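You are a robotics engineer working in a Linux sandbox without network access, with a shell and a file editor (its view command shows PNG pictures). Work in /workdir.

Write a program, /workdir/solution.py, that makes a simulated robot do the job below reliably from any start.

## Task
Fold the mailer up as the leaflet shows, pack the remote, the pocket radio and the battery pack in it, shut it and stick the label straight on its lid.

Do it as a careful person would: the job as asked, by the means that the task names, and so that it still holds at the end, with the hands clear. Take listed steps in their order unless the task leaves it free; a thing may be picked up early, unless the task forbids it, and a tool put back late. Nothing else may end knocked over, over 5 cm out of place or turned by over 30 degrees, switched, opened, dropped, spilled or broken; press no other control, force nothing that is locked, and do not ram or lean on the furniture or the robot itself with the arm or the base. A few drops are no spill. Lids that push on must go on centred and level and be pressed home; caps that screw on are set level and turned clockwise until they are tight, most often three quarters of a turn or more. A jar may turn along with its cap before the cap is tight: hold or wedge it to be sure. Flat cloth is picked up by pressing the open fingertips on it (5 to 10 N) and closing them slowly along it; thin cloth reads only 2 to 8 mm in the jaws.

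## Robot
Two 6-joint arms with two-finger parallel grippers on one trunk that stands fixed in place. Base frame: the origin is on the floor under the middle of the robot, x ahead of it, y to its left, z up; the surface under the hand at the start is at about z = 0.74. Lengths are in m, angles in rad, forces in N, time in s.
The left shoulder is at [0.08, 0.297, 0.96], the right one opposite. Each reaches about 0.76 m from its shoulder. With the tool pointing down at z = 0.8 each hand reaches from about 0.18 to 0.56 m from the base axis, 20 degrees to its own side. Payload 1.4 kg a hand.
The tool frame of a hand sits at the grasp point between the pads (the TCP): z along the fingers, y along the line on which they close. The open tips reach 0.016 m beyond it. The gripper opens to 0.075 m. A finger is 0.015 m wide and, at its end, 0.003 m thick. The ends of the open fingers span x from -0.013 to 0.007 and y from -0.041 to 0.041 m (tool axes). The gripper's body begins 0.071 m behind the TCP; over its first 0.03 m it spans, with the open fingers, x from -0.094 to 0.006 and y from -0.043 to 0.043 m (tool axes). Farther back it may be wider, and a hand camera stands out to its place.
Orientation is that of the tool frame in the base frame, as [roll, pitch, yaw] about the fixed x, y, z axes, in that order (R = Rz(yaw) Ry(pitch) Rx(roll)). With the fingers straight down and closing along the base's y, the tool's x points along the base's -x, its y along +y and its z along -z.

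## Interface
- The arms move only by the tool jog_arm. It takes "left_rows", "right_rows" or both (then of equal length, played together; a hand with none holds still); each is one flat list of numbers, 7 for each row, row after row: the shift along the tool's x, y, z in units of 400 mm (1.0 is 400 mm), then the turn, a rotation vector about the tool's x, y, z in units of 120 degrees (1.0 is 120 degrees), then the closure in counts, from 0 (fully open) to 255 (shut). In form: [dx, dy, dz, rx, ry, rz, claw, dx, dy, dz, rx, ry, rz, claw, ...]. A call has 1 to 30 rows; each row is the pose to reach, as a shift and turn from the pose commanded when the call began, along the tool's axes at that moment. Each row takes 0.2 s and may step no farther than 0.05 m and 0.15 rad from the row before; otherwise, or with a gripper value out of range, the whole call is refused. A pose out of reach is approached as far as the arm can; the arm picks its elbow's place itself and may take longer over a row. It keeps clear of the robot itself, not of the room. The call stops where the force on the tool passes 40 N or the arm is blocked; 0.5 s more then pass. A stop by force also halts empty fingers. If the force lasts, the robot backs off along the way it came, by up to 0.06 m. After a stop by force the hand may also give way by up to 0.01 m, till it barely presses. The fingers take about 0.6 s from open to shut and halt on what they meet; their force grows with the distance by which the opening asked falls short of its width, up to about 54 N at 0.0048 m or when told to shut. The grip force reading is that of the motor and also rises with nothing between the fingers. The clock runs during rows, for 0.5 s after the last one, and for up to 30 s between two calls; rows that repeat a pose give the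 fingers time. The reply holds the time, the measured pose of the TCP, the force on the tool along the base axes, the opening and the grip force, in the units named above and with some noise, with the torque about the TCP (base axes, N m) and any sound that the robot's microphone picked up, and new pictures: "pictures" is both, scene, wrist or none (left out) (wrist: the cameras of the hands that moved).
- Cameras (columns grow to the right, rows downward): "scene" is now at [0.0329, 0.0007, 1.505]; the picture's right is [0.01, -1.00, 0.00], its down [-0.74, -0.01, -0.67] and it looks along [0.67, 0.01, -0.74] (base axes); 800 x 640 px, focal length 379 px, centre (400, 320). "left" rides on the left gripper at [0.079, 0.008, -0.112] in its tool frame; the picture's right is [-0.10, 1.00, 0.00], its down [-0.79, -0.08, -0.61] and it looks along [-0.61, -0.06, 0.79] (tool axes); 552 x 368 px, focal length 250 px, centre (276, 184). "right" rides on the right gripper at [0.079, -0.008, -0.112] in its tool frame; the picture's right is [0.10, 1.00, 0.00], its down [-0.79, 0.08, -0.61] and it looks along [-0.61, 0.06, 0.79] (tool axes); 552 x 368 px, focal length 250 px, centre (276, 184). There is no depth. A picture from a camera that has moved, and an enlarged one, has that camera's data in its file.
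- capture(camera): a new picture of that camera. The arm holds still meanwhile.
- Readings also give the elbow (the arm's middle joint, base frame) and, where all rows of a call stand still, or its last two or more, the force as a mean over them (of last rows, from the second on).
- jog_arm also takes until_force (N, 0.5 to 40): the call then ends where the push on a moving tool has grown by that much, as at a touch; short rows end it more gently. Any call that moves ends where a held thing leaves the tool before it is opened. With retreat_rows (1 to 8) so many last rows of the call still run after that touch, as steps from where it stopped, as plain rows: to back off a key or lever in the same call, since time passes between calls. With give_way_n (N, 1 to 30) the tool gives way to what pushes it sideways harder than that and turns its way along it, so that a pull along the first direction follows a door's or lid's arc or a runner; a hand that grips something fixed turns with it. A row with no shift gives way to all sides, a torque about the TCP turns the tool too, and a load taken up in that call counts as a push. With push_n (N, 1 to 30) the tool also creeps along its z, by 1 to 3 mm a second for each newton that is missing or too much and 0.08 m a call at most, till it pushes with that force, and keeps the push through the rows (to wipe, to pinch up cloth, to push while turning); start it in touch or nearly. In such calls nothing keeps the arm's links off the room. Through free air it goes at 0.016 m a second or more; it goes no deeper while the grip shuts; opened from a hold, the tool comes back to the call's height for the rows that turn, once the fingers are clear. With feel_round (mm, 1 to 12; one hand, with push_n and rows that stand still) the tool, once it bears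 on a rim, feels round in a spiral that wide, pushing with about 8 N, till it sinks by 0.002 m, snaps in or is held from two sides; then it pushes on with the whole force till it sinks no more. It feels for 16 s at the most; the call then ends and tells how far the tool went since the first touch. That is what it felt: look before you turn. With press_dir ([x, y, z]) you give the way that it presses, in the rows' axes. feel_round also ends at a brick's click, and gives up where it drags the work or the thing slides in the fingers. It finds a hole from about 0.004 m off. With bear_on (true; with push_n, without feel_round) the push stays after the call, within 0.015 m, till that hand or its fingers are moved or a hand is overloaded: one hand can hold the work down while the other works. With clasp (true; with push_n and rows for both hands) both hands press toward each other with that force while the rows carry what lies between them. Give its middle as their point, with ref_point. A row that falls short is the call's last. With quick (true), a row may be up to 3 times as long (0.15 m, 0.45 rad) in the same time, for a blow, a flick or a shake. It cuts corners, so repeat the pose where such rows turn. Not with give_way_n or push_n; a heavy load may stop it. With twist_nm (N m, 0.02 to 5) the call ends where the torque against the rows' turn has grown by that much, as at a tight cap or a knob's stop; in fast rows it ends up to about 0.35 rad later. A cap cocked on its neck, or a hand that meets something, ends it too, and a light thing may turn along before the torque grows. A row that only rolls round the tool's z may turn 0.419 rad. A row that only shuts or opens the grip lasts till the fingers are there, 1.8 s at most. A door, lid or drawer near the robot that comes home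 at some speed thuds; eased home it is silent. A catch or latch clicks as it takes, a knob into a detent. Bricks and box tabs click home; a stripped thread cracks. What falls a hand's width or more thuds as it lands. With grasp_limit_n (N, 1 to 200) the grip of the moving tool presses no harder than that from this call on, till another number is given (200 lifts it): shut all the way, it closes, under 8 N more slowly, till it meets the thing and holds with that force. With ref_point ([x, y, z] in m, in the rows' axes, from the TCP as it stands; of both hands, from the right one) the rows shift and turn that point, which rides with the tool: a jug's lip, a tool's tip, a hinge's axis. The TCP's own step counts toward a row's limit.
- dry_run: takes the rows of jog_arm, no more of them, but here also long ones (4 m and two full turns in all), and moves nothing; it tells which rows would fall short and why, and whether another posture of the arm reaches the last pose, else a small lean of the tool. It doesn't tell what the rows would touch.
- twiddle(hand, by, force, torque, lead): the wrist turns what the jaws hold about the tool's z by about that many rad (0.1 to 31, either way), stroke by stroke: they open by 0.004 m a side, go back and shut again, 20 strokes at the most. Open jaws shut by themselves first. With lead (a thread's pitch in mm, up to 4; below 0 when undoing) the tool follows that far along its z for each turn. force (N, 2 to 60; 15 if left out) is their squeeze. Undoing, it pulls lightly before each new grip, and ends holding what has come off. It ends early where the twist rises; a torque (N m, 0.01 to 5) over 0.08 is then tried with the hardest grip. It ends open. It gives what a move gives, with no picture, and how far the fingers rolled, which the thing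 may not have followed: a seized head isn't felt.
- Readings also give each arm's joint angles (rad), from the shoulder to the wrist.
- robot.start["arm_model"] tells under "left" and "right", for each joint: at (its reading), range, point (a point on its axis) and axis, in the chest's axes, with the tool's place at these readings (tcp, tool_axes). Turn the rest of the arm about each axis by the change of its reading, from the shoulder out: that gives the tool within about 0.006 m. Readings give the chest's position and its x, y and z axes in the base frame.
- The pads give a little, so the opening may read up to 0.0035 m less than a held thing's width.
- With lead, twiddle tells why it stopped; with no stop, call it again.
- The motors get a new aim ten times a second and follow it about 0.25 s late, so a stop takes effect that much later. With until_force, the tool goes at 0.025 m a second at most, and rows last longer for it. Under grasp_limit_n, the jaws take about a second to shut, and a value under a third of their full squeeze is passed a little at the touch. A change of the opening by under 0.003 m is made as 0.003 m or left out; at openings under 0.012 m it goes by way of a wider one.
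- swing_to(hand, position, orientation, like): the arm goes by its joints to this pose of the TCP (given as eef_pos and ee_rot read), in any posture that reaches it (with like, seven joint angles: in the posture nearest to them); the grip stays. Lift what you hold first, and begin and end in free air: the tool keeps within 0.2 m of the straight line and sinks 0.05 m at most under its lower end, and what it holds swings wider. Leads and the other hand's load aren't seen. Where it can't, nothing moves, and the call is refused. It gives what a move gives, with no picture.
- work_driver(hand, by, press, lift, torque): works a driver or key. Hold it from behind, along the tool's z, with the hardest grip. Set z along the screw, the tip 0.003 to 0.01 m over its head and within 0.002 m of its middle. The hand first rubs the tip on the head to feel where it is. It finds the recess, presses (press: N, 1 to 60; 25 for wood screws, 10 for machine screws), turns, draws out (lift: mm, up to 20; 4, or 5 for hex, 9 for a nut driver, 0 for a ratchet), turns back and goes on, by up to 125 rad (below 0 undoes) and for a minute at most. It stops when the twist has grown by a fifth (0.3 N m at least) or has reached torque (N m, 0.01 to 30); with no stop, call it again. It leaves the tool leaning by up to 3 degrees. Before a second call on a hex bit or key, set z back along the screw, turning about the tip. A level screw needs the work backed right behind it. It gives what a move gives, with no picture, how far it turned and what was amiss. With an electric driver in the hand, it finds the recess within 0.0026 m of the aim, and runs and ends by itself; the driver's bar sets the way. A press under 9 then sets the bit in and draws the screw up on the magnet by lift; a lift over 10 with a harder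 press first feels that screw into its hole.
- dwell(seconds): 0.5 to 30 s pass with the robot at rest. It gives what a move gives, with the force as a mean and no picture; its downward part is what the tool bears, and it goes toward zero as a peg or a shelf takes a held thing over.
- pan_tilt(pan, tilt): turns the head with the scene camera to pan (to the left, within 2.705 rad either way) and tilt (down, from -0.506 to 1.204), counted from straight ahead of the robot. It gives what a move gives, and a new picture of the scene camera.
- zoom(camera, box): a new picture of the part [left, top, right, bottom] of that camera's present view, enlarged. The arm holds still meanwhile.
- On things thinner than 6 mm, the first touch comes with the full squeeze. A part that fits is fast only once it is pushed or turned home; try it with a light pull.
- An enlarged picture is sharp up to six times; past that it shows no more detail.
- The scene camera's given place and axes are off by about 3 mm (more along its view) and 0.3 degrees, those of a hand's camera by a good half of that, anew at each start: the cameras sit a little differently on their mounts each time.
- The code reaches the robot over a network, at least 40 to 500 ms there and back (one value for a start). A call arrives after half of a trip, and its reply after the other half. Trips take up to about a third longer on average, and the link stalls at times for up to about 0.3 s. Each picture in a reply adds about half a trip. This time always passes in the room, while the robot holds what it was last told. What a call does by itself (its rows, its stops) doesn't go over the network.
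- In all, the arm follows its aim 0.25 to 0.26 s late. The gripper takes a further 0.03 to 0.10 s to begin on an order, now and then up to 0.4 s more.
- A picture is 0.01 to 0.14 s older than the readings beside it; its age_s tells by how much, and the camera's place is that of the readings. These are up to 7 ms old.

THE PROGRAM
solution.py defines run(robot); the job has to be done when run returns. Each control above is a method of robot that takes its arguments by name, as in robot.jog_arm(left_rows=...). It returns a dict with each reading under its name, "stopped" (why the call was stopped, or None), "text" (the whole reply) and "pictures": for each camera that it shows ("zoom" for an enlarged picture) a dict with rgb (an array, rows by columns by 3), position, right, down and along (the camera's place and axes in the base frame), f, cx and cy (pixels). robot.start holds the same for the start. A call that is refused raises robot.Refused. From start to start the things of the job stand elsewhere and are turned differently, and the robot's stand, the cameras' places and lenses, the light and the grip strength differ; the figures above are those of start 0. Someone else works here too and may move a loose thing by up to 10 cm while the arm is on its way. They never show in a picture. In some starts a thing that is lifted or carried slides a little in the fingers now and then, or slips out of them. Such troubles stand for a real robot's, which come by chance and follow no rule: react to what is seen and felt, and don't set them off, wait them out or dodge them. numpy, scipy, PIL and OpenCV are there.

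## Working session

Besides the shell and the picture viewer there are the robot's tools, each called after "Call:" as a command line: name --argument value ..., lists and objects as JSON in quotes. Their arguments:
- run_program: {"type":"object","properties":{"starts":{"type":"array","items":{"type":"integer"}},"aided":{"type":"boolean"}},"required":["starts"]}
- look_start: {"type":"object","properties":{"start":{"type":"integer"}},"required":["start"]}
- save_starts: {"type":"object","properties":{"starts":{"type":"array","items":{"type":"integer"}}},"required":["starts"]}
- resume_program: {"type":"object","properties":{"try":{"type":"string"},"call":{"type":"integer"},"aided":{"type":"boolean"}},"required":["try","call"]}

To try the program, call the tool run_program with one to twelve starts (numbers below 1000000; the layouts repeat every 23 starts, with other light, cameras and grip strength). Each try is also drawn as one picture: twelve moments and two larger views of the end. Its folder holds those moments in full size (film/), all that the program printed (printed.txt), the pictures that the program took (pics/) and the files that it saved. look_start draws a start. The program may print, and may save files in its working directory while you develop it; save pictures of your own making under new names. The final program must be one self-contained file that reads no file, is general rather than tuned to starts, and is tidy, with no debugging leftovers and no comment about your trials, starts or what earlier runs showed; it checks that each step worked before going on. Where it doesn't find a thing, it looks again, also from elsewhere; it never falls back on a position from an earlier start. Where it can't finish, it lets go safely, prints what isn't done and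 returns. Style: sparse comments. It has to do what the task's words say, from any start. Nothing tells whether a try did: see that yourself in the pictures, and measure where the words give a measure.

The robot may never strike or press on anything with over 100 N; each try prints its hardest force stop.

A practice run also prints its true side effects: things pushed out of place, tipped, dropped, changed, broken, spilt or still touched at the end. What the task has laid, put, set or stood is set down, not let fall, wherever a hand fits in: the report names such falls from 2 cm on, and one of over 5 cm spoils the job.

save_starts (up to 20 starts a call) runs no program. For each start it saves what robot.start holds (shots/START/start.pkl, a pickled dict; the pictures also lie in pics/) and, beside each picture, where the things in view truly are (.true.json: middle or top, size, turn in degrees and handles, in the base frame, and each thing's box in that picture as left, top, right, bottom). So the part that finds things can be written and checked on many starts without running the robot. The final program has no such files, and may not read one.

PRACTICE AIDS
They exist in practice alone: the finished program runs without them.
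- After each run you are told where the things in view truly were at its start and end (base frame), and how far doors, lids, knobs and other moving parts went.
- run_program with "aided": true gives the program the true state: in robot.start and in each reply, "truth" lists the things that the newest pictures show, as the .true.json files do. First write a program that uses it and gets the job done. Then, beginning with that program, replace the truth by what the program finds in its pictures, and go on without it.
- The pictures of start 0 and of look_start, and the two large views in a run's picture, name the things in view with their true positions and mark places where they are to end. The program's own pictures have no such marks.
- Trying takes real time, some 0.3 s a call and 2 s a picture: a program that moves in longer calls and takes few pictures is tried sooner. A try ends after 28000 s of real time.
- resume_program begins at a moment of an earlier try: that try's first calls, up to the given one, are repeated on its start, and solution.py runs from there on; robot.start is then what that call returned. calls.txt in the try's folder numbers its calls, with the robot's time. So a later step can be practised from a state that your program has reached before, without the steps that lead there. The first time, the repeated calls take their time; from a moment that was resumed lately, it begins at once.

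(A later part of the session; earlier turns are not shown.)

```bash
cd /workdir && cat src/k_run.py src/x_dev.py src/h_shut.py
```

```text
# ---------------------------------------------------------------- the job
def first_that_suits(job, places, suits):
    """The first of these places for the mailer that passes the test, or else the last."""
    B = job.B
    try:
        for job.B in places:
            if suits(job):
                break
        return job.B
    finally:
        job.B = B


def passes_feeder(job):
    """Whether the right hand has room to get at the side and the back ear."""
    arm = job.right
    under = [side_pose(job, arm, (260, 0, 16), 58, 0, *place) for place in ((-15, 12), (-25, 20), (-35, 28))]
    balls = arm.balls(arm.joints_for(np.array(under + [job.tool((130, 108, 21), 190, 42, 135)]), arm.chain.at)[0], 0)
    room = (gap_to_blocks(balls, [job.things['feeder']]) - np.maximum(ROOM, 0)).min(1)
    return room[:3].max() > 0.012 and room[3] > 0.004


def label_fits(job):
    try:
        return bool(label_grip(job, job.places['label']))
    except Trouble:
        return False


def turn_for_label(job):
    places = [job.stations['home'] @ pose(rot([0, 0, rad(a)])) for a in (0, 15, 30, -15, 42, -30, 0)]
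    job.stations['last'] = first_that_suits(job, places, label_fits)
    carry(job, job.left, job.stations['last'])


def make_room(job):
    """Choose where to work, move away what lies there, and slide the blank there."""
    work = work_place(job)
    aside = first_that_suits(job, [station(job, y) for y in np.arange(work[1, 3], 0.24, 0.02)], passes_feeder)
    home = station(job, max(0.05, work[1, 3] - 0.05))
    job.stations = {'work': work, 'aside': aside, 'home': home}
    blank = np.vstack([FLAT[0][::3], inner_points({})[::2]])
    left_hand = np.array([(-185, 210, 0), (-220, 212, 0), (-260, 215, 0), (-270, -20, 0), (-295, -20, 0)]) / 1000
    box = blank[(abs(blank[:, 0]) < 0.17) & (abs(blank[:, 1]) < 0.1)]
    route = slide_route(job, work)
    busy = [balls_at(B, blank, min(0.022, 0.008 * k)) for k, B in enumerate(route)]
    busy += [balls_at(work, left_hand, vec(28, 38, 48, 32, 32) / 1000), balls_at(aside, box, 0.025), balls_at(home, box, 0.025)]
    print('places', work[:2, 3], aside[:2, 3], home[:2, 3])
    clear_away(job, np.vstack(busy))
    slide_blank(job, work)


def steps(job):
    """What is to be done, where, the hand that holds the box meanwhile, the action, and the least angles that it must leave."""
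    left, right = job.bot.arms

    def side(arm, place):
        letter = side_of(job, arm)[1]
        ears = [(f'fold a {arm.hand} ear in', place, other(job, arm), (fold_ear, arm, kind), {kind + letter: 62}) for kind in ('fear', 'bear')]
        return ears + [(f'raise the {arm.hand} side', place, other(job, arm), (crease_side, arm), {'outer' + letter: 35, 'top' + letter: 25})]
    return [
        ('find the things', None, None, (Job.get_ready,), {}),
        ('lay the mailer straight', None, None, (make_room,), {}),
        ('crease the front wall', 'work', None, (crease_front,), {'front': 15}),
        ('crease the back wall', 'work', None, (raise_back,), {'back': 30}),
        ('raise the front wall', 'work', None, (raise_front, left, 2), {'front': 62}),
        ('raise the back wall', 'work', None, (overfold_back,), {'back': 85}),
        ('lean the lid back', 'work', right, (lean_back, left, 'back', 66, 1), {}),
        *side(left, 'work'),
        *side(right, 'aside'),
        ('stand the back wall up', 'home', left, (stand_up, right, 'back', 101, 82, 0), {}),
        ('lock the right side', 'home', left, (latch_side, right), {'outerR': 85}),
        ('lock the left side', 'home', right, (latch_side, left), {'outerL': 85}),
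        ('open the lid wide', 'home', right, (lean_back, left, 'lid', -50, 4), {}),
        *[('pack the ' + name, 'home', None, (pack, name), {}) for name in PACKING],
        ('stand the lid up', 'home', right, (stand_up, left, 'lid', 22, 0, 2), {'lid': -8}),
        ('fold the left wing', 'home', right, (fold_wing, left), {'wingL': 78}),
        ('fold the tuck flap', 'home', left, (fold_flap, right), {}),
        ('fold the right wing', 'home', left, (fold_wing, right), {'wingR': 78}),
        ('turn the box for the label', None, left, (turn_for_label,), {}),
        ('shut the lid', 'last', None, (shut_lid,), {'lid': 86}),
        ('stick the label on', None, None, (stick_label,), {})]


def meets_leaflet(job):
    return job.angles['back'] < 15 and outline_gap(job.B, [job.things['leaflet']]).min() < 0.003


def bring(job, place, holder):
    """See that the mailer is at its place and held as it should be."""
    if holder:
        hold_with(job, holder)
    if place and holder:
        carry(job, holder, job.stations[place])
    elif place and not near_to(job.B, job.stations[place], 0.015 if meets_leaflet(job) else 0.04, 7):
        if job.angles['front'] < 55:
            slide_blank(job, job.stations[place])
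        elif job.angles['lid'] < 30:
            carry(job, job.left if job.B[1, 3] > 0 else job.right, job.stations[place])
    hold_with(job, holder)


def draw_back(job, arm):
    """Open the fingers a little, and draw the hand back along them as far as it has room."""
    bot = job.bot
    bot.glide({arm: [(arm.q, arm.claw)]})
    bot.grip({arm: claw_for(arm.gap + 0.016)}, grasp_limit_n=200)
    beside, way = other(job, arm), []
    for length in np.arange(0.02, 0.125, 0.02):
        q = arm.joints_for(shifted(arm.now, length * (0.3 * UP - arm.now[:3, 2])), arm.q)[0]
        balls = arm.balls(q, arm.gap)
        near = FIXED[1:] + [block for name, block in job.things.items() if name not in PACKING]
        if way and min(gap_to_blocks(balls, near).min(), gap_to_balls(balls, beside.balls(beside.q, beside.gap)).min()) < 0.005:
            break
        way.append((q, arm.claw))
    bot.glide({arm: way})


def withdraw(job):
    """Take the working hand out while the other still holds, then let go; park both."""
    bot, holder = job.bot, job.holder
    if holder and holder.hand in bot.aims:
        bot.glide({holder: bot.aims[holder.hand]})
    job.holder, bot.aims = None, {}
    for arm in sorted(bot.arms, key=lambda a: (a is holder, a.hand not in bot.moved)):
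        if apart(arm.now, rest_pose(arm))[0] > 0.05:
            if arm is holder and near_to(arm.now, arm.held, 0.015, 15):
                unclamp(job, arm)
            else:
                draw_back(job, arm)
    job.free_view()


def insist(job, what, place, holder, action, least):
    """Do a step until a look shows that it has worked."""
    lack, lost = np.inf, False
    for job.tries in range(5):
        try:
            if lost:
                withdraw(job)
                if job.B is not None and action[0] is not Job.get_ready:
                    job.look(**{n: job.angles[n] for n in least})
            lost = True
            bring(job, place, holder)
            action[0](job, *action[1:])
            lack, lost = max([a - job.angles[n] for n, a in least.items()], default=0), False
            if lack <= 0:
                return
            print(f'{what}: {lack:.0f} degrees short')
        except (Trouble, job.bot.robot.Refused) as trouble:
            print(f'{what}: {trouble}')
    if lost or lack > 8:
        raise Trouble(what)


def run(robot):
    job = Job(robot)
    todo = steps(job)
    try:
        while todo:
            insist(job, *todo[0])
            del todo[0]
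    except Trouble:
        print('Not done: ' + ', '.join(step[0] for step in todo))
    try:
        withdraw(job)
    except (Trouble, robot.Refused) as trouble:
        print(f'The hands are not parked: {trouble}')


import pickle as _pickle, base64 as _b64, zlib as _zlib, time as _time, traceback as _tb
from PIL import Image as _Image
np.set_printoptions(precision=4, suppress=True, linewidth=200)
def save(name, obj):
    _pickle.dump(obj, open(name + '.pkl', 'wb'))
def savepic(name, pic):
    _Image.fromarray(pic['rgb'] if isinstance(pic, dict) else pic).save(name + '.png')
def _plain(o):
    return {k: v for k, v in o.__dict__.items() if k not in ('robot', 'bot', 'left', 'right', 'arms', 'chain', 'reply', 'head', 'holder', 'rgb', 'tints')}
def _state(job):
    bot = job.bot
    return dict(job=_plain(job), holder=job.holder and job.holder.hand, bot=_plain(bot), arms=[_plain(a) for a in bot.arms], chains=[a.chain.__dict__ for a in bot.arms],
                head=_plain(bot.head), calls=bot.calls)
def checkpoint(job, name):
    save(f'ck_{name}', _state(job))
    print('CHECKPOINT', name, 'call', job.bot.calls, 'clock', _log[-1]['clock'] if _log else 0, 'real %.0f' % (_time.time() - _t0), flush=True)
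def restore(robot, d=None):
    d = d or _pickle.loads(_zlib.decompress(_b64.b64decode(STATE)))
    def make(cls, dd):
        o = cls.__new__(cls); o.__dict__.update(dd); return o
    job = make(Job, d['job']); bot = job.bot = make(Robot, d['bot']); bot.robot = robot
    bot.arms = tuple(make(Arm, a) for a in d['arms']); bot.left, bot.right = job.left, job.right = bot.arms
    for a, c in zip(bot.arms, d['chains']): a.chain = make(Chain, c)
    bot.head = make(View, d['head']); bot.reply = robot and robot.start
    bot.__dict__.setdefault('moved', ()); bot.__dict__.setdefault('clicks', 0); bot.__dict__.setdefault('aims', {}); job.__dict__.setdefault('tries', 0)
    for a in bot.arms: a.__dict__.setdefault('trim', np.zeros(3))
    job.holder = d.get('holder') and getattr(job, d['holder'])
    return job
NAMES = {'front wall': 'front', 'back wall': 'back', 'lid': 'lid', 'tuck flap': 'flap'}
for _s, _S in (('left', 'L'), ('right', 'R')):
    for _a, _b in (('front ear', 'fear'), ('back ear', 'bear'), ('lid wing', 'wing'), ('outer wall', 'outer'), ('wall top', 'top'), ('inner wall', 'inner')): NAMES[_s + ' ' + _a] = _b + _S
def truth(reply):
    return {t['name'].replace('mailer ', '').replace('pocket ', ''): t for t in reply.get('truth') or []}
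def angles_of(reply):
    return {NAMES[n]: t['now'] for n, t in truth(reply).items() if n in NAMES and 'now' in t}
_t0, _log, _shots, _said = _time.time(), [], [], {}
_call = Robot.call
def _logged(self, name, **args):
    r = _call(self, name, **args)
    if 'left_eef_pos' in r:
        _log.append(dict(n=self.calls, name=name, clock=r.get('clock'), truth=r.get('truth'), stopped=r['stopped'], text=r['text'][-200:],
                         **{a.hand: dict(q=a.q, order=a.order, aim_q=a.aim_q, F=a.force, gap=a.gap, grip=r[a.hand + '_gripper_force']) for a in self.arms}))
    return r
Robot.call = _logged
def news(reply):
    """the true angles that changed since they were last printed"""
    out = {n: round(a) for n, a in angles_of(reply).items() if abs(a - _said.get(n, 0)) > 2.5}
    _said.update(out)
    return ' '.join(f'{n}={a}' for n, a in out.items())
def _box(reply):
    m = truth(reply).get('mailer')
    return '(%.0f %.0f %.0f%s)' % (m['centre'][0] * 1e3, m['centre'][1] * 1e3, m['yaw'], ' t%d' % m['tilt'] if m['tilt'] else '') if m else ''
def _f(v):
    return '[' + ' '.join('%.0f' % x for x in v) + ']'
def say(job, a, tag, point=(0, 0, TIP)):
    r = job.bot.reply; at = lambda T: _f(apply(inv(job.B) @ T, point) * 1e3)
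    print(job.bot.calls, tag, a.hand[0], at(a.now), 'aim', at(a.aim), 'F', _f(a.force @ job.B[:3, :3]), _box(r), news(r))
def _shot(im, name):
    out = np.zeros((288, 360, 3), np.uint8); h = round(360 * im.shape[0] / im.shape[1])
    out[:h] = cv2.resize(im, (360, h), interpolation=cv2.INTER_AREA)[:288]
    cv2.putText(out, name, (4, 18), 0, 0.55, (255, 255, 0), 2)
    _shots.append(out)
    k = (len(_shots) - 1) // 16
    S = _shots[16 * k:]; S = S + [0 * out] * (-len(S) % 4)
    cv2.imwrite(f'sheet{k}.jpg', np.vstack([np.hstack(S[i:i + 4]) for i in range(0, len(S), 4)])[..., ::-1])
def _keep(job, view, **more):
    cv2.imwrite(f'v{job.bot.calls}.png', view.rgb[..., ::-1])
    save(f'v{job.bot.calls}', dict(view=_plain(view), truth=job.bot.reply.get('truth'), state=_state(job), **more))
def audit(job, view, prior, spread, x, expected, share, clear, attempt):
    r = job.bot.reply; m = truth(r).get('mailer'); true = angles_of(r); est = dict(zip(FOLDS, np.degrees(x[3:])))
    err = _f([(x[0] - m['centre'][0]) * 1e3, (x[1] - m['centre'][1]) * 1e3, wrap(np.degrees(x[2]) - m['yaw'], 360)]) if m else ''
    bad = ' '.join(f'{n}:{est[n]:.0f}/{true.get(n, np.nan):.0f}' for n in FOLDS if n in expected or abs(est[n] - true.get(n, est[n])) > 6)
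    print(job.bot.calls, f'LOOK{len(_shots)} try {attempt} share {share:.2f}', '' if clear else 'unclear', 'at', _f([x[0] * 1e3, x[1] * 1e3, np.degrees(x[2])]), 'moved', _f((x - prior)[:3] * [1e3, 1e3, 57.3]), 'err', err, bad, '|', news(r))
    im = view.rgb.copy()
    for T, plate in zip(panel_frames(flat_pose(*x[:3]), est).values(), PLATES):
        cv2.polylines(im, [view.project(apply(T, plate[1::2])).round().astype(np.int32)], True, (0, 255, 0), 1)
    _shot(im, f'{len(_shots)} @{job.bot.calls} ' + ' '.join(expected)); _keep(job, view, prior=prior, spread=spread, x=x, expected=expected)
def audit_thing(job, view, name, F, slid=None):
    t = truth(job.bot.reply).get(name); im = view.rgb.copy()
    if F is not None:
        cv2.polylines(im, [view.project(apply(F, block_corners(SIZES[name])[:4])).round().astype(np.int32)], True, (0, 255, 0), 1)
    print(job.bot.calls, f'THING{len(_shots)}', name, None if F is None else _f([*F[:2, 3] * 1e3, np.degrees(yaw_of(F))]), 'true', t and (_f([*np.array(t['centre']) * 1e3, t['yaw'], t['tilt']])), '' if slid is None else 'slid %.0f' % (slid * 1e3))
    _shot(im, f'{len(_shots)} @{job.bot.calls} {name}'); _keep(job, view, name=name, F=F)
def peek(job, name, p=(0, 50, 60), s=0.2):
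    v = job.bot.overview(apply(job.B, [vec(*p) / 1000 + s * vec(a, b, 0) for a in (-1, 1) for b in (-1, 1)]), 0.0)
    _shot(v.rgb, f'{len(_shots)} @{job.bot.calls} {name}'); _keep(job, v)
    print(job.bot.calls, f'PEEK{len(_shots) - 1}', name, _box(job.bot.reply), news(job.bot.reply))
def lab(job, tag, F=None):
    peek(job, tag, (20, 0, 75) if F is None else apply(inv(job.B), F[:3, 3]) * 1000, 0.11); t = truth(job.bot.reply).get('label', {})
    print('   label', [t.get(k) for k in ('centre', 'yaw', 'tilt', 'foot_top_z')], job.right.gap)
def explain(job, name, arm, option, room, slack, balls, states, skip, avoid):
    names = ['table', 'stand'] + [n for n in job.things if n not in skip] + [n for n in PANELS if n not in skip for _ in range(1 + n.startswith('wing'))]
    worst = []
    for k, state in enumerate(states or [None] * len(balls)):
        for n, b in zip(names, blocks(job, state, skip)):
            g = gap_to_blocks(balls[k], [b]) - ROOM; worst.append((g.min(), n, k, g.argmin()))
    if avoid is not None:
        g = gap_to_balls(balls, avoid) - 0.012; k, i = np.unravel_index(g.argmin(), g.shape); worst.append((g.min(), 'arm', k, i))
    seen = {}
    for g, n, k, i in sorted(worst):
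        if g < 0.002 and n not in seen: seen[n] = '%s:%.0f@%d/%s' % (n, g * 1e3, k, 'arm%d' % i if i < 10 else 'body%d' % (i - 10) if i < 10 + len(BODY_BALLS) else 'fin%d' % ((i - 10 - len(BODY_BALLS)) % len(FINGER_BALLS)))
    print('  choose', name, arm.hand[0], [round(float(o), 3) for o in option], 'room %.0f slack %.2f' % (room * 1e3, slack), *list(seen.values())[:4])
_print, _brief = print, []
def dev_run(robot, first=0, last=99, job=None, quiet=False):
    global print
    if quiet:
        _out = open('log.txt', 'w')
        def print(*a, **k):
            _print(*a, file=_out, flush=True)
            if isinstance(a[0], str) and a[0].startswith(('GAVE', 'CRASH', 'ALL DONE')): _print(*a)
    job = job or (restore(robot) if first else Job(robot))
    try:
        for k, step in list(enumerate(steps(job)))[first:last]:
            print(f'== STEP {k} {step[0]}')
            insist(job, *step)
            checkpoint(job, k + 1)
        if last >= len(steps(job)): withdraw(job); print('ALL DONE')
    except Trouble as t:
        print('GAVE UP', t, [f'{f.name}:{f.lineno}' for f in _tb.extract_tb(t.__traceback__)][1:])
    except Exception:
        print('CRASH', _tb.format_exc()[-900:])
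    finally:
        save('log', _log)
    return job


# ---------------------------------------------------------------- the lid
def twist(job, arm, panel, point, directions, most):
    """Take a panel by its faces and turn it about its crease, as far as the wrist allows."""
    bot, holder = job.bot, other(job, arm)
    first, lid = job.angles.get(panel, 0), job.angles.get('lid', 0)

    def state(angle):
        return {panel: angle, 'lid': np.interp(angle, (first, first + 40), (lid, 0))}

    def held(angle, direction, flip, back=0):
        return by_faces(job, panel, state(angle), point, direction, flip, back)
    arc, beside = np.linspace(first, 0.88 * most - 10, 7), holder.balls(holder.q, holder.gap)
    option, _ = choose(job, arm, lambda *o: [held(first, *o, 0.045)] + [held(a, *o) for a in arc], (directions, (1, -1)),
                       [{panel: a} for a in (first, *arc)], 0.003, beside, 'a fold of the lid', [panel])
    last = arc[-1]
    while last < most:
        q = arm.joints_for(held(last + 2, *option), arm.chain.at, -0.3)[0]
        balls = arm.balls(q, 0)
        if arm.slack(q) < 0.06 or min(gap_to_balls(balls, beside).min(), gap_to_blocks(balls, blocks(job, skip=[panel])).min()) < 0.002:
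            break
        last += 2
    go(job, arm, held(first, *option, 0.045), claw_for(0.05))
    bot.move({arm: held(first, *option)})
    bot.grip({arm: SHUT}, grasp_limit_n=200)
    say(job, arm, f'{panel} held {arm.gap}')
    bot.move({arm: [held(a, *option) for a in np.linspace(first, last, 10)[1:]]}, speed=0.12)
    say(job, arm, f'{panel} {last}')
    bot.wait(4)
    job.angles.update(state(0.57 * last))
    bot.move({arm: [held(a, *option) for a in np.linspace(last, 0.58 * last, 5)[1:]]})
    bot.grip({arm: claw_for(0.025)})
    bot.move({arm: held(0.58 * last, *option, 0.05)})


def pinch_wing(job, arm):
    """With one finger behind the lid, the hand pushes its wing over and squeezes it, so that it stays turned in."""
    bot, holder = job.bot, other(job, arm)
    wing = 'wing' + side_of(job, arm)[1]

    def pinch(angle, tilt, roll, out=0, gap=None):
        gap = gap or (40 * sin(angle) + 8) / 1000
        return inward(job, arm, (92 + 40 * cos(angle) + out, 70 - 500 * gap, 140), 180, tilt, roll), claw_for(gap)
    first = job.angles[wing] - 8
    option, _ = choose(job, arm, lambda *o: [pinch(first, *o, 22)[0], pinch(160, *o)[0]], ((55, 62, 48, 40), (0, 180)), [{}, {}], 0.03, holder.balls(holder.q, 0),
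                       'a wing', [wing])
    go(job, arm, *pinch(first, *option, 22))
    for part in ((first, 75, 90), (110, 130), (145, 160)):
        bot.move({arm: [pinch(a, *option) for a in part]}, speed=0.08, rest=2)
        say(job, arm, f'pinch {part[-1]} {arm.gap}')
    bot.wait(5)
    bot.move({arm: [pinch(145, *option, 0, 0.04), pinch(125, *option, 0, 0.075)]}, speed=0.05, rest=2)
    bot.move({arm: pinch(65, *option, 22, 0.075)}, speed=0.12)
    job.look(**{wing: 90})


def twist_wing(job, arm, most):
    s, letter = side_of(job, arm)
    twist(job, arm, 'wing' + letter, (s * 120, 203), [-90 - s * tilt for tilt in (70, 62, 55)], most)


def fold_wing(job, arm):
    if job.angles['wing' + side_of(job, arm)[1]] < 50:
        twist_wing(job, arm, 130)
    pinch_wing(job, arm)


def fold_flap(job, arm):
    twist(job, arm, 'flap', (30, 282), (-135, -120, -150), 100)


def fingertip_on(job, arm, panel, y, lean, side, roll, **angles):
    """Shut fingertips on the middle line of a panel's outer face; the hand leans to its own side and toward the front."""
    T = inward(job, arm, job.on(panel, 0, y, 0, **angles), 180, side, roll)
    return touching(hinge(apply(T, [0, 0, TIP]), job.way(1, 0, 0), rad(lean)) @ T, job.normal(panel, **angles))


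def shut_lid(job):
    """The left hand leads the lid down by its flap and tucks the flap in behind the front wall, while the right bears on the lid's hinge."""
    bot, left, right = job.bot, job.left, job.right
    first = job.angles['lid'], job.angles['flap']
    lead = np.linspace(first, (max(45, first[0] + 2), 64), 5)
    tuck = [(max(lid, lead[-1, 0]), flap) for lid, flap in ((48, 78), (50, 92), (52, 104), (54, 113), (56, 114), (62, 113), (68, 112), (73, 108))]
    trimming = 0.8 * job.B[:3, 1:3] @ job.B[:3, 1:3].T

    def pusher(lid, flap, more, *turn):
        return fingertip_on(job, left, 'flap', 293, np.interp(lid + flap, (50, 120, 180), (0, 10, 45)) + more, *turn, lid=lid, flap=flap)

    def presser(lid, more, *turn):
        return fingertip_on(job, left, 'lid', 225, 25 + more, *turn, lid=lid)

    def brace(lid, *turn):
        return fingertip_on(job, right, 'lid', 151, *turn, lid=lid)

    def on_flap(lid, flap):
        return pusher(lid, flap, *lefts), np.interp(flap, (45, 64, 92, 114), (1, 2.5, 7, 9)) * job.normal('flap', lid=lid, flap=flap)

    def bearing(lid, force):
        return right.pressing(brace(lid, *rights), force * job.normal('lid', lid=lid + 8))
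    arc = [lead[-1], *tuck[1::2]]
    states = [{'lid': lid, 'flap': flap} for lid, flap in arc]
    lefts, swept = choose(job, left, lambda *o: [pusher(*p, *o) for p in (first, *arc)] + [presser(90, *o)], ((0, 8, -8), (30, 38, 20, 46), (0, 180)),
                          [{}, *states, {'lid': 90, 'flap': 90}], name='the tuck flap')
    rights, _ = choose(job, right, lambda *o: [shifted(brace(lid, *o), h * UP) for lid, h in ((45, 0.03), (45, 0), (90, 0))],
                       ((10, 20, 0, -10), (30, 38, 20, 46), (0, -45, 180)), [{'lid': lid} for lid in (45, 45, 90)], 0, swept[1:], 'the lid')
    go(job, left, shifted(pusher(*first, *lefts), -0.02 * job.normal('flap')), SHUT)
    for lid, flap in lead:
        bot.steer({left: on_flap(lid, flap)}, trimming, speed=0.08)
        say(job, left, f'lead {lid:.0f} {flap:.0f} trim {_f(left.trim * 1e3)}')
    job.angles.update(states[0])
    go(job, right, shifted(brace(lid, *rights), 0.02 * UP), SHUT)
    bot.move({right: [brace(lid, *rights), bearing(lid, 2)]}, speed=0.08)
    for lid, flap in tuck:
        bot.steer({left: on_flap(lid, flap)}, trimming, {right: bearing(lid, np.interp(flap, (70, 92, 106), (3, 8, 15)))}, speed=0.06)
        say(job, left, f'tuck {lid:.0f} {flap} trim {_f(left.trim * 1e3)}')
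        say(job, right, '    ')
    bot.move({left: [pusher(73, 99, *lefts), shifted(pusher(73, 99, *lefts), job.way(0, -0.025, 0.028))], right: bearing(74, 14)}, speed=0.06)
    job.angles.update(lid=72, flap=98)
    go(job, left, presser(60, *lefts))
    say(job, left, 'over')
    bot.move({left: [presser(80, *lefts), left.pressing(presser(90, *lefts), -8 * UP)], right: [bearing(80, 10), brace(85, *rights)]}, speed=0.06)
    bot.move({right: shifted(brace(85, *rights), 0.05 * UP)})
    bot.wait(5)
    say(job, left, 'home')
    bot.move({left: [presser(lid, *lefts) for lid in (90, 75, 55)]}, speed=0.1)
    job.angles.update(lid=58, flap=45)
    job.free_view()
    job.look(failed={'lid': 56, 'flap': 45}, lid=90, flap=90)
```

```bash
cd /workdir && ls | head -100 | tr '\n' ' '; echo; cat tmp/st.sh; cat tmp/c2.py; ls tries 2>/dev/null | tail -40 | tr '\n' ' '
```

```text
NOTES.md build.py pics runs shots solution.py src start0 tmp 
#!/bin/bash
# st.sh run first [last]
f=/workdir/runs/$1/log.txt; [ -f $f ] || f=/workdir/runs/$1/printed.txt
awk -v a=$2 -v b=${3:-$2} '/^== STEP/{p=($3>=a && $3<=b)} p' $f | grep -v CHECKPOINT | sed -E -e 's/([0-9]\.[0-9]{3})[0-9]+/\1/g' -e 's/  +/ /g' -e 's/ try 0//' -e 's/(the readings are.*|the commanded pose is now.*)//' | cut -c1-${W:-160}
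import re,sys,glob,os
for run in sorted(glob.glob('runs/05[1-8]_start*')):
    if not os.path.exists(run+'/log.txt'): continue
    T=open(run+'/log.txt').read()
    for part in T.split('== STEP')[1:]:
        if 'lock the' not in part[:30]: continue
        out=''; st={}
        for l in part.split('\n'):
            for k,v in re.findall(r'(top|inner)[LR]=(\d+)',l): st[k]=v
            m=re.match(r'\d+ gap ([\d.]+) ([\d.]+) ([\d.]+) . \[(.*?)\]',l)
            if 'heard' in l: out+='*'*l.count('click')
            if m and float(m[1])<0.02: out+=f' {float(m[2])*1e3:.1f}/{float(m[3]):.0f}N {st.get("top")}+{st.get("inner")}|'
            m=re.search(r'LOOK.*top[LR]:\d+/(\d+) inner[LR]:\d+/(\d+)',l)
            if 'top pressed' in l: out+=' P'
            if m and out and 'try' not in l: out+=f' => {m[1]}+{m[2]}'
        print(run[5:].replace('_start','_'),part[4:20].split()[2][0],out[:230])
```

```bash
cd /workdir && cat src/i_pack.py src/j_label.py
```

```text
# ---------------------------------------------------------------- the things to pack
# Where each thing goes in the box (mm), and how far the hand leans toward the front to keep off the walls.
PACKING = {'remote': (0, 37, 17), 'radio': (28, -19, -9), 'battery pack': (-52, -21, -6)}


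def thing_grip(F, pitch, flip, at, above=0.0):
    """The pose that holds a thing lying at F by its long sides."""
    along = vec(sin(pitch), 0, -cos(pitch))
    T = tool_at(vec(at, 0, 0.003 + 0.0065 * abs(sin(pitch))), along, flip * np.cross(along, vec(0, 1, 0)))
    return shifted(F @ T, above * UP)


def plan_shift(job, name, goal):
    """How to take a thing so that it can be set down at the goal: the turn of its frame in the grasp, and the grip."""
    size, F = SIZES[name], job.places[name]

    def turn(quarters, lean, skew):
        return pose(p=size[1] / 2 * abs(sin(lean)) * UP / 2) @ pose(rot([0, 0, rad(90 * quarters + skew)]) @ rot([rad(lean), 0, 0]))

    def stroke(quarters, lean, skew, *grip):
        return [thing_grip(G, *grip, h) for G, h in ((F @ turn(quarters, lean, skew), 0.06), (F @ turn(quarters, lean, skew), 0), (goal, 0.1), (goal, 0))]
    quarters = (0, 1, 2, 3) if size[0] < 0.06 else (0, 2)
    for leans, skews, ats, least in (((0,), (0,), (0,), -0.012), ((0, 10, -10), (0, 14, -14), (0, -0.2 * size[0], 0.2 * size[0]), -0.018)):
        try:
            option, _ = choose(job, job.left, stroke, (quarters, leans, skews, (0, 12, -12, 24, -24, 34, -34, 43, -43), (1, -1), ats),
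                               gap=size[1] + 0.008, name='the ' + name, skip=[name], least=least)
            return turn(*option[:3]), option[3:]
        except Trouble:
            pass
    return None, None


def draw_near(job, name):
    """A fingertip behind one end of a thing draws that end toward the shoulder."""
    arm, size, F = job.left, SIZES[name], job.places[name]
    away = np.sign(F[:3, 1] @ (F[:3, 3] - arm.chain.point[0]))

    def stroke(end, tilt, roll):
        tip = apply(F, [end * (size[0] / 2 - 0.016), away * (size[1] / 2 + 0.008 + size[2] * sin(tilt) / cos(tilt)), 0.006])
        azimuth = azimuth_from(arm, tip)
        T = tool_at(tip, heading(azimuth, tilt), heading(azimuth, tilt - 90)) @ pose(rot([0, 0, rad(roll)]))
        return [shifted(T, up * UP - back * heading(azimuth, 90)) for back, up in ((0, 0.035), (0, 0), (0.075, 0), (0.065, 0.04))]
    option, _ = choose(job, arm, stroke, ((1, -1, 0), (30, 15, 38, 46, 54), (0, 90, -90)), name='the ' + name, skip=[name])
    way = stroke(*option)
    go(job, arm, way[0], SHUT)
    job.bot.move({arm: way[1:]}, speed=0.08)


def holds(arm, name):
    return abs(arm.gap + 0.001 - SIZES[name][1]) < 0.007


def take(job, name, goal):
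    """Pick a thing up; gives its grip, or None if it has to be looked for again."""
    bot, arm, size = job.bot, job.left, SIZES[name]
    turn, grip = plan_shift(job, name, goal)
    if grip is None:
        draw_near(job, name)
        return None
    F = job.places[name]
    view = bot.hand_view(arm, go(job, arm, thing_grip(F @ turn, *grip, 0.06), claw_for(min(0.075, size[1] + 0.026)), pictures='wrist'))
    seen = job.spot(view, name, F[:3, 3])
    audit_thing(job, view, name, seen)
    if seen is not None:
        spin = wrap(yaw_of(seen) - yaw_of(F), np.pi / 2 if size[0] < 0.06 else np.pi)
        if np.linalg.norm(seen[:3, 3] - F[:3, 3]) > 0.035 or abs(spin) > rad(12):
            return None
        F = flat_pose(*seen[:2, 3], yaw_of(F) + spin / 2)
    bot.move({arm: [thing_grip(F @ turn, *grip, h) for h in (0.025, 0.001)]}, speed=0.1)
    bot.settle({arm: thing_grip(F @ turn, *grip)}, 0.002, 1)
    bot.grip({arm: SHUT}, grasp_limit_n=35)
    say(job, arm, f'gripped {name} {arm.gap}')
    if not holds(arm, name):
        bot.grip({arm: OPEN})
    bot.move({arm: thing_grip(F @ turn, *grip, 0.035)}, speed=0.1)
    return grip if holds(arm, name) else None


def set_down(job, name, goal, grip, height):
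    """Carry the held thing over the goal, see how it sits in the fingers, and set it down."""
    bot, arm, size = job.bot, job.left, SIZES[name]
    in_hand, radius = inv(thing_grip(np.eye(4), *grip)), size[2] / 2 + 0.002
    load = balls_at(in_hand, [(x * (size[0] / 2 - radius), y * (size[1] / 2 - radius), size[2] / 2) for x in (-1, -0.5, 0, 0.5, 1) for y in (-1, 1)], radius)
    del job.things[name]
    view = bot.hand_view(arm, go_laden(job, arm, thing_grip(goal, *grip, height), load, pictures='wrist'))
    if holds(arm, name):
        mask = robot_mask(view, [arm], 3)
        view.T = flat_pose(0.4, 0, 0) @ inv(arm.now @ in_hand) @ view.T
        seen = find_thing(view, mask, name, (0.28, -0.1), (0.52, 0.1))
        slid = 0 if seen is None else np.clip(seen[0, 3] - 0.4, -0.04, 0.04)
        audit_thing(job, view, name, seen, slid)
        grip = (*grip[:2], grip[2] - slid)
        bot.move({arm: [thing_grip(goal, *grip, h) for h in (height - 0.01, 0.02)]}, speed=0.1)
        bot.settle({arm: thing_grip(goal, *grip, 0.018)}, 0.002, 1)
        bot.move({arm: shifted(arm.aim, -0.02 * UP)}, speed=0.04, rest=1)
        say(job, arm, f'set {name} {arm.gap}')
    bot.move({arm: (shifted(arm.now, 0.001 * UP), claw_for(size[1] + 0.008))}, rest=3)
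    bot.move({arm: [shifted(arm.aim, h * UP) for h in (0.025, height)]}, speed=0.1)


def parking_places(job, name, busy):
    """Free places on the table, the handiest first."""
    size, F, shoulder = SIZES[name], job.places[name], job.left.chain.point[0]
    outline = np.array([(x, y, 0) for x in np.linspace(-0.5, 0.5, 5) for y in (-0.5, 0.5)]) * size
    others, found = [block for n, block in job.things.items() if n != name], []
    for x in np.arange(0.3, 0.58, 0.02):
        for y in np.arange(0.1, job.high[1], 0.02):
            for yaw in rad([0, 45, 90, 135]):
                P = apply(flat_pose(x, y, yaw), outline)
                balls = np.c_[P + 0.005 * UP, np.zeros(len(P))]
                room = min((P[:, :2] - job.low).min() - 0.025, (job.high - P[:, :2]).min() - 0.025, gap_to_blocks(balls, others).min() - 0.035, gap_to_balls(balls, busy).min() - 0.008)
                reach = np.hypot(x - shoulder[0], y - shoulder[1])
                found.append((-300 * min(room, 0) + 4 * max(reach - 0.42, 0) + np.hypot(x - F[0, 3], y - F[1, 3]) + 0.03 * abs(wrap(yaw - yaw_of(F), np.pi)), x, y, yaw))
    return [flat_pose(*f[1:]) for f in sorted(found)[:12]]


def in_the_way(job, name, busy):
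    return gap_to_blocks(busy, [job.things[name]]).min() < 0


def clear_away(job, busy):
    """Move the things out of the space that `busy` fills with balls."""
    for name in sorted(PACKING, key=lambda n: -job.places[n][1, 3]):
        for attempt in range(7):
            if not in_the_way(job, name, busy):
                break
            goal = parking_places(job, name, busy)[attempt // 2]
            grip = take(job, name, goal)
            if grip:
                set_down(job, name, goal, grip, 0.045)
                job.note(name, goal)
            job.free_view()
            job.search(name)
        else:
            raise Trouble(f'the {name} could not be moved out of the way')


def packed(job, name):
    return (abs(apply(inv(job.B), job.places[name][:3, 3])[:2]) < (0.09, 0.06)).all()


def seek_in_box(job, name):
    view = job.bot.overview(corners(job.B, job.angles))
    mask = robot_mask(view, job.bot.arms)
    fill_hull(mask, view, apply(panel_frames(job.B, job.angles)['front'], PLATES[1]), 1)
    F = find_thing(view, mask, name, job.B[:2, 3] - 0.12, job.B[:2, 3] + 0.12, z=TABLE + CARD)
    audit_thing(job, view, name, F)
    return F is not None and job.note(name, F) is not None


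def pack(job, name):
    x, y, lean = PACKING[name]
    for _ in range(6):
        job.search(name)
        if packed(job, name):
            return
        goal = job.B @ pose(rot([rad(lean), 0, 0]), (x / 1000, y / 1000, CARD + SIZES[name][1] / 2 * abs(sin(lean))))
        grip = take(job, name, goal)
        if grip:
            set_down(job, name, goal, grip, 0.095)
        job.free_view()
        job.look()
        if grip and seek_in_box(job, name) and packed(job, name):
            return
    raise Trouble(f'the {name} is not in the mailer')


# ---------------------------------------------------------------- the label
LABEL = vec(0.076, 0.114)
NIP = 0.012
# How much deeper the label gets into the fingers as they shut on it.
CREEP = 0.009
LID_TOP = 0.0675


def tab_pose(F, turn, flip, pitch, back=0):
    """The pose that holds the free end of a label lying at F, bent up by `pitch`; the fingers lie at `turn` to its length."""
    along = vec(-sin(turn), cos(turn), 0)
    tip = pose(rot([-rad(pitch), 0, 0]), (0.024 * np.clip(turn / 60, -1, 1), NIP - LABEL[1] / 2, 0))
    return F @ tip @ tool_at(-back * along, along, flip * np.cross(UP, along))


def scoop(job, F, grip, pitch):
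    """Rows that bring the lower finger under the label's free end, lift that end and shut on it."""
    below = NIP * sin(pitch) / cos(pitch) + 0.005
    gap = (below + 0.008) / cos(pitch)
    return [(shifted(by_finger(job, tab_pose(F, *grip, pitch, back), g, (0, 0, -1)), z * UP - short * F[:3, 1]), claw_for(g))
            for back, short, z, g in ((0.04, 0.008, -below, gap), (0, 0.022, -below, gap), (0, 0, -below, gap), (0, 0, 0.002, gap), (0, 0, 0.002, 0))]


def label_goal(job):
    return job.B @ pose(p=(0.02, 0.003, LID_TOP))


def lowered(job, grip, pitch, slope, above=0):
    """The held label's far end is over its place while the label slopes down to it."""
    free = LABEL[1] - NIP
    return tab_pose(label_goal(job) @ pose(p=(0, CREEP + free * (1 - cos(slope)), free * sin(slope) + above)), *grip, pitch)


def label_grip(job, F):
    def stroke(turn, flip, taking, laying):
        return ([T for T, _ in scoop(job, F, (turn, flip), taking)[:3:2]] + [lowered(job, (turn, flip), laying, s, 0.01) for s in (laying + 12, 2)]
                + [shifted(lowered(job, (turn, flip), laying, 2, 0.01), job.way(0, -0.038, 0))])
    (turn, flip, taking, laying), _ = choose(job, job.right, stroke, ((0, 15, -15, 30, -30, 45), (-1, 1), (40, 30, 50, 58), (25, 32, 40, 48, 56)),
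                                             [{'lid': 90, 'flap': 90}] * 5, 0.02, name='the label', skip=['lid', 'flap'], least=-0.008)
    return (turn, flip), taking, laying


def take_label(job, F, grip, pitch):
    bot, arm = job.bot, job.right
    rows = scoop(job, F, grip, pitch)
    view = bot.hand_view(arm, go(job, arm, *rows[0], pictures='wrist'))
    seen = job.spot(view, 'label', F[:3, 3])
    audit_thing(job, view, 'label', seen)
    if seen is not None and np.linalg.norm(seen[:3, 3] - F[:3, 3]) > 0.02:
        raise Trouble('the label has moved')
    bot.move({arm: rows[1:3]}, speed=0.06)
    bot.settle({arm: rows[2][0]}, 0.0015)
    bot.move({arm: rows[3]}, speed=0.03)
    bot.move({arm: rows[4]}, speed=0.015, rest=3, grasp_limit_n=200)
    lab(job, 'shut', F)
    free = LABEL[1] - NIP
    bot.move({arm: [tab_pose(F @ pose(p=(0, free * (1 - cos(a)), free * sin(a) + h)), *grip, pitch) for a, h in ((15, 0), (30, 0), (pitch + 10, 0), (pitch + 10, 0.03))]}, speed=0.06)
    lab(job, 'peeled', F)


def lay_label(job, grip, pitch):
    bot, left, right = job.bot, job.left, job.right
    hanging = pitch + 14
    label = balls_at(inv(tab_pose(np.eye(4), *grip, 0)), [(x, y, 0) for x in (-0.025, 0.025) for y in (-0.015, 0.015, 0.045)], 0.016)
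    go_laden(job, right, lowered(job, grip, pitch, hanging, 0.04), label)
    bot.move({right: lowered(job, grip, pitch, hanging, 0.012)}, speed=0.1)
    lab(job, 'hover')
    bot.move({right: [lowered(job, grip, pitch, slope) for slope in (hanging, 0.6 * hanging, 10, 2)]}, speed=0.04)
    hold_down(job, left, (-20,), (25, 35), (180, 165, 195), right.balls(right.q, 0.02), [{}], z=LID_TOP * 1000, force=10)
    bot.move({right: (by_finger(job, lowered(job, grip, pitch, 3), 0.014, (0, 0, -1)), claw_for(0.014))}, speed=0.03, rest=3)
    bot.move({right: [shifted(right.aim, job.way(0, -out, 0.1 * out)) for out in (0.008, 0.038)]}, speed=0.04)
    lab(job, 'out')
    let_go(job, left)


def press_label(job):
    """Dab the label down, along its middle and then along its edges."""
    arm = job.right

    def tip(y, z, force=0):
        return arm.pressing(inward(job, arm, (20, y, LID_TOP * 1000 + z), 90, 12, 0), -force * UP)
    job.free_view()
    for gap, ys in ((0, range(13, -53, -13)), (0, (26, 39, 52)), (0.052, range(52, -53, -26))):
        go(job, arm, tip(ys[0], 15), claw_for(gap))
        job.bot.move({arm: [row for y in ys for row in (tip(y, 8), tip(y, 0), tip(y, 0, 7), tip(y, 0, 7.1), tip(y, 0), tip(y, 10))]}, speed=0.1)
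        lab(job, 'dabbed')
    job.free_view()


def stick_label(job):
    job.free_view()
    F = job.search('label')
    grip, taking, laying = label_grip(job, F)
    take_label(job, F, grip, taking)
    lay_label(job, grip, laying)
    press_label(job)
    job.look()
    view = job.bot.overview(corners(job.B, job.angles), 0.3)
    seen = job.spot(view, 'label', job.B[:3, 3], TABLE + LID_TOP)
    audit_thing(job, view, 'label', seen)
    if seen is None or apart(seen, label_goal(job))[0] > 0.04:
        raise Trouble('the label is not on the lid')
```

```bash
cd /workdir && python3 tmp/c2.py; ls runs | grep 058 | tr '\n' ' '; W=200 tmp/st.sh 058_start18 15 15 | head -60
```

```text
052_0 r  18.7/0N 73+100| 14.8/7N 73+100| 11.2/9N 69+109| 10.9/6N 69+109| 13.8/0N 69+109| 10.9/8N 69+109| 10.7/6N 69+109| 13.5/0N 69+109| 10.4/8N 69+109| 10.1/6N 69+109| 13.0/0N 69+109| 9.4/4N 72+109| 9.6/4N 76+104|
052_0 l  20.0/16N 83+86| 14.0/0N 75+104| 11.2/1N 75+104| 11.2/0N 75+104| 14.3/0N 75+104| 10.4/2N 75+104| 10.4/1N 79+100| 13.3/0N 79+100| 10.4/1N 79+100|** 9.9/3N 79+100|
052_10 r  19.9/7N 81+87| 13.4/0N 81+100| 10.5/0N 81+100|** 10.5/0N 81+100|
052_10 l  18.9/2N 77+94| 14.1/0N 70+108|** 10.3/1N 80+99| 10.5/1N 80+99|
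052_11 r  20.8/14N 37+105| 17.5/28N 37+112| 15.8/37N 37+115| 14.3/31N 40+115| 17.7/31N 37+115| 16.0/36N 37+115| 14.5/30N 43+115| 17.5/29N 39+115| 15.5/37N 39+115| 13.8/30N 44+115| 17.0/26N 40+115| 14.5/37N 44+115| 11.8/23N 44+123|
052_11 l  17.3/3N 48+122| 13.0/4N 53+122| 10.3/5N 57+122| 10.3/6N 57+122| 13.5/2N 57+119| 10.5/4N 57+119| 10.5/3N 57+119| 13.5/1N 57+119| 10.3/6N 57+119| 9.7/4N 57+119| 14.3/1N 57+119| 8.3/54N 57+119| 8.3/54N 57+119|
052_3 r  18.0/12N 75+95| 14.1/0N 70+107| 10.1/0N 77+103|** 10.3/0N 82+97|
052_3 l  17.8/11N 76+93| 13.6/0N 80+99|** 10.8/1N 80+99| 10.8/1N 80+99|
052_6 r  18.8/0N 75+95| 13.9/8N 70+104| 10.4/2N 70+109| 10.7/3N 70+109| 13.6/0N 70+106| 9.3/5N 70+110| 9.3/6N 73+107| 14.2/0N 73+107| 9.9/2N 73+104| 9.6/2N 79+101| 14.8/0N 79+101| 8.4/54N 79+101| 8.4/54N 79+101|
052_6 l  18.6/0N 77+93| 13.9/0N 70+107| 11.3/6N 70+107| 11.0/5N 70+107| 13.9/0N 70+107| 10.4/3N 70+107| 10.4/4N 70+107| 13.3/0N 70+107| 9.9/7N 70+110| 9.3/4N 80+100| 13.3/0N 80+100|** 9.6/4N 80+100| 9.3/4N 80+100|
052_8 r  20.4/14N 82+85| 14.6/5N 72+102| 11.4/4N 69+108| 11.5/5N 69+108| 14.3/1N 69+108| 11.5/7N 69+108| 11.4/7N 69+108| 14.4/1N 69+105| 10.0/7N 69+110| 9.7/5N 69+110| 13.4/0N 76+104| 9.6/3N 76+104| 9.6/3N 79+101|
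052_8 l  20.3/7N 82+84| 15.1/6N 73+100| 12.0/10N 69+107| 12.1/10N 69+107| 15.8/9N 72+100| 11.2/9N 69+108| 10.3/3N 69+108| 14.3/0N 69+108| 8.5/48N 73+108| 8.5/49N 73+108| 14.5/0N 73+108| 8.5/57N 73+105| 8.5/57N 73+105|
052_9 r  19.6/3N 68+94| 13.2/3N 71+103| 11.2/10N 71+107| 11.2/5N 71+107| 14.3/0N 67+107| 9.9/4N 67+112| 9.9/4N 67+112| 14.1/0N 67+112| 8.8/26N 67+112| 9.9/2N 67+112| 14.1/0N 64+112| 9.9/5N 64+115| 9.7/3N 64+115| 38.5/58N 6+109| 37.0/58N 6
058_1 r  31.4/52N 1+125| 14.3/3N 48+125| 11.1/3N 54+125| 10.6/3N 57+121| 13.9/1N 53+121| 10.2/4N 57+121| 9.9/3N 57+121| 31.9/52N 2+118| 29.5/52N 2+118| 27.4/45N 2+122| 31.4/52N 0+127| 22.8/48N 0+135| 19.9/45N 0+140| 16.1/46N 0+147| 13.9/2
058_13 r  19.4/2N 77+93| 13.5/0N 77+101|** 10.5/1N 81+101| 10.5/0N 81+98|
058_13 l  17.5/9N 74+97| 12.4/5N 70+107| 10.3/0N 80+100|** 10.3/0N 80+100|
058_17 r  19.4/0N 70+109| 14.6/0N 70+109| 10.8/2N 70+109| 10.8/4N 70+109| 13.8/0N 70+109| 10.0/1N 74+106|** 10.0/0N 81+99|
058_17 l 
058_18 r  19.2/0N 80+99|** 14.3/0N 80+99| 11.5/0N 80+99| 11.2/0N 83+99|
058_18 l  20.1/13N 83+83| 15.2/7N 73+99| 11.8/10N 69+107| 11.2/7N 69+107| 13.9/0N 69+107| 13.9/0N 69+107| 10.9/1N 69+107| P P
058_20 r  19.0/2N 77+94| 13.9/0N 70+108| 10.6/1N 70+108| 10.6/2N 70+108| 14.6/0N 70+108| 10.8/0N 70+108| 10.8/0N 70+108| P P
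058_20 l  19.0/1N 77+94| 14.2/0N 70+107| 10.3/1N 79+101|** 10.3/1N 82+97|
058_21 r  17.4/6N 74+98| 14.5/6N 71+104| 11.3/5N 71+108| 11.0/2N 71+108| 13.9/0N 71+108| 11.0/0N 71+108| 9.9/0N 74+108|** P
058_21 l 
058_22 r  19.4/2N 76+95| 13.7/0N 70+108| 10.8/1N 79+100| 10.4/0N 79+100| 13.7/1N 79+100|** 10.8/0N 79+100| 10.8/0N 79+100|
058_22 l  18.7/8N 79+91| 15.1/0N 72+102| 10.4/1N 79+102|** 10.4/1N 83+97|
058_start1 058_start12 058_start13 058_start14 058_start15 058_start16 058_start17 058_start18 058_start19 058_start20 058_start21 058_start22 == STEP 15 lock the left side
291 LOOK42 share 0.93 at [393 41 -89] moved [-3 -1 -0] err [-5 -5 0] topL:35/22 innerL:8/19 | 
294 clamped 0.002 r [19 -63 10] aim [20 -64 10] F [3 -3 1] (400 46 -89) 
296 LOOK43 share 0.92 at [395 41 -89] moved [2 0 0] err [-5 -5 -1] | 
 choose the side l [-35.0, 28.0] room 4 slack 0.62
298 roll (np.float64(52.320), np.float64(42.957), 42, 42, 0.06, 2) l [-161 -31 78] aim [-160 -29 80] F [-2 3 -2] (400 46 -88) outerL=56
299 roll (72, np.float64(66.478), 42, 30, 0.06, 3) l [-120 -35 78] aim [-118 -35 77] F [-2 4 0] (400 46 -88) topL=27 outerL=83
300 roll (88, 90, 42, 12, 0.056, 4) l [-98 -39 61] aim [-99 -44 56] F [-5 -4 3] (400 46 -88) topL=64 innerL=37 outerL=90 bearL=90
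301 roll (90, 98, 40, 0, 0.054, 6) l [-95 -42 59] aim [-99 -51 52] F [-4 -2 2] (400 46 -88) topL=76
302 roll (90, 118, 42, 0, 0.052, 8) l [-96 -47 41] aim [-102 -57 36] F [0 1 5] (400 46 -88) topL=98
303 roll (90, 135, 42, 0, 0.042, 10) l [-91 -45 35] aim [-105 -63 23] F [-0 0 8] (400 46 -88) innerL=41
304 gap 0.033 0.032 1.0 l [-90 -36 20] aim [-95 -46 11] F [-1 -1 6] (400 46 -88) innerL=55
 ! 305 jog_arm ['stopped in row 3 (left hand): the held thing left the tool; 
307 gap 0.026 0.025 8.4 l [-94 -35 20] aim [-98 -46 11] F [1 -1 6] (400 46 -88) innerL=62
308 gap 0.019 0.020 12.8 l [-95 -35 20] aim [-101 -46 11] F [-1 2 4] (400 46 -88) innerL=83 topL=83
309 gap 0.014 0.015 6.8 l [-98 -34 21] aim [-101 -41 16] F [0 0 3] (400 46 -89) innerL=99 topL=73
310 gap 0.010 0.011 9.9 l [-100 -34 20] aim [-107 -49 5] F [-1 -3 12] (400 46 -89) innerL=107 topL=69
311 gap 0.010 0.011 7.2 l [-100 -30 12] aim [-112 -58 -11] F [-1 -1 15] (400 46 -89) 
313 gap 0.014 0.013 0.2 l [-100 -34 18] aim [-101 -41 16] F [1 2 -1] (400 46 -88) 
314 gap 0.010 0.013 0.2 l [-101 -33 16] aim [-107 -49 5] F [1 5 2] (400 46 -88) 
315 gap 0.010 0.010 0.7 l [-99 -27 6] aim [-112 -58 -11] F [0 3 8] (400 46 -88) 
319 LOOK44 share 0.93 at [395 41 -89] moved [0 0 0] err [-5 -5 -1] back:88/nan outerL:90/90 topL:85/70 innerL:95/109 | 
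 choose the top of a wall l [25.0, 180.0] room 17 slack 0.36
321 top pressed l [-105 -13 63] aim [-136 -36 19] F [-1 0 17] (400 46 -88) 
 choose the top of a wall l [15.0, 180.0] room 13 slack 0.27
324 top pressed l [-105 -33 63] aim [-134 -56 28] F [-1 -1 17] (400 46 -88) 
```

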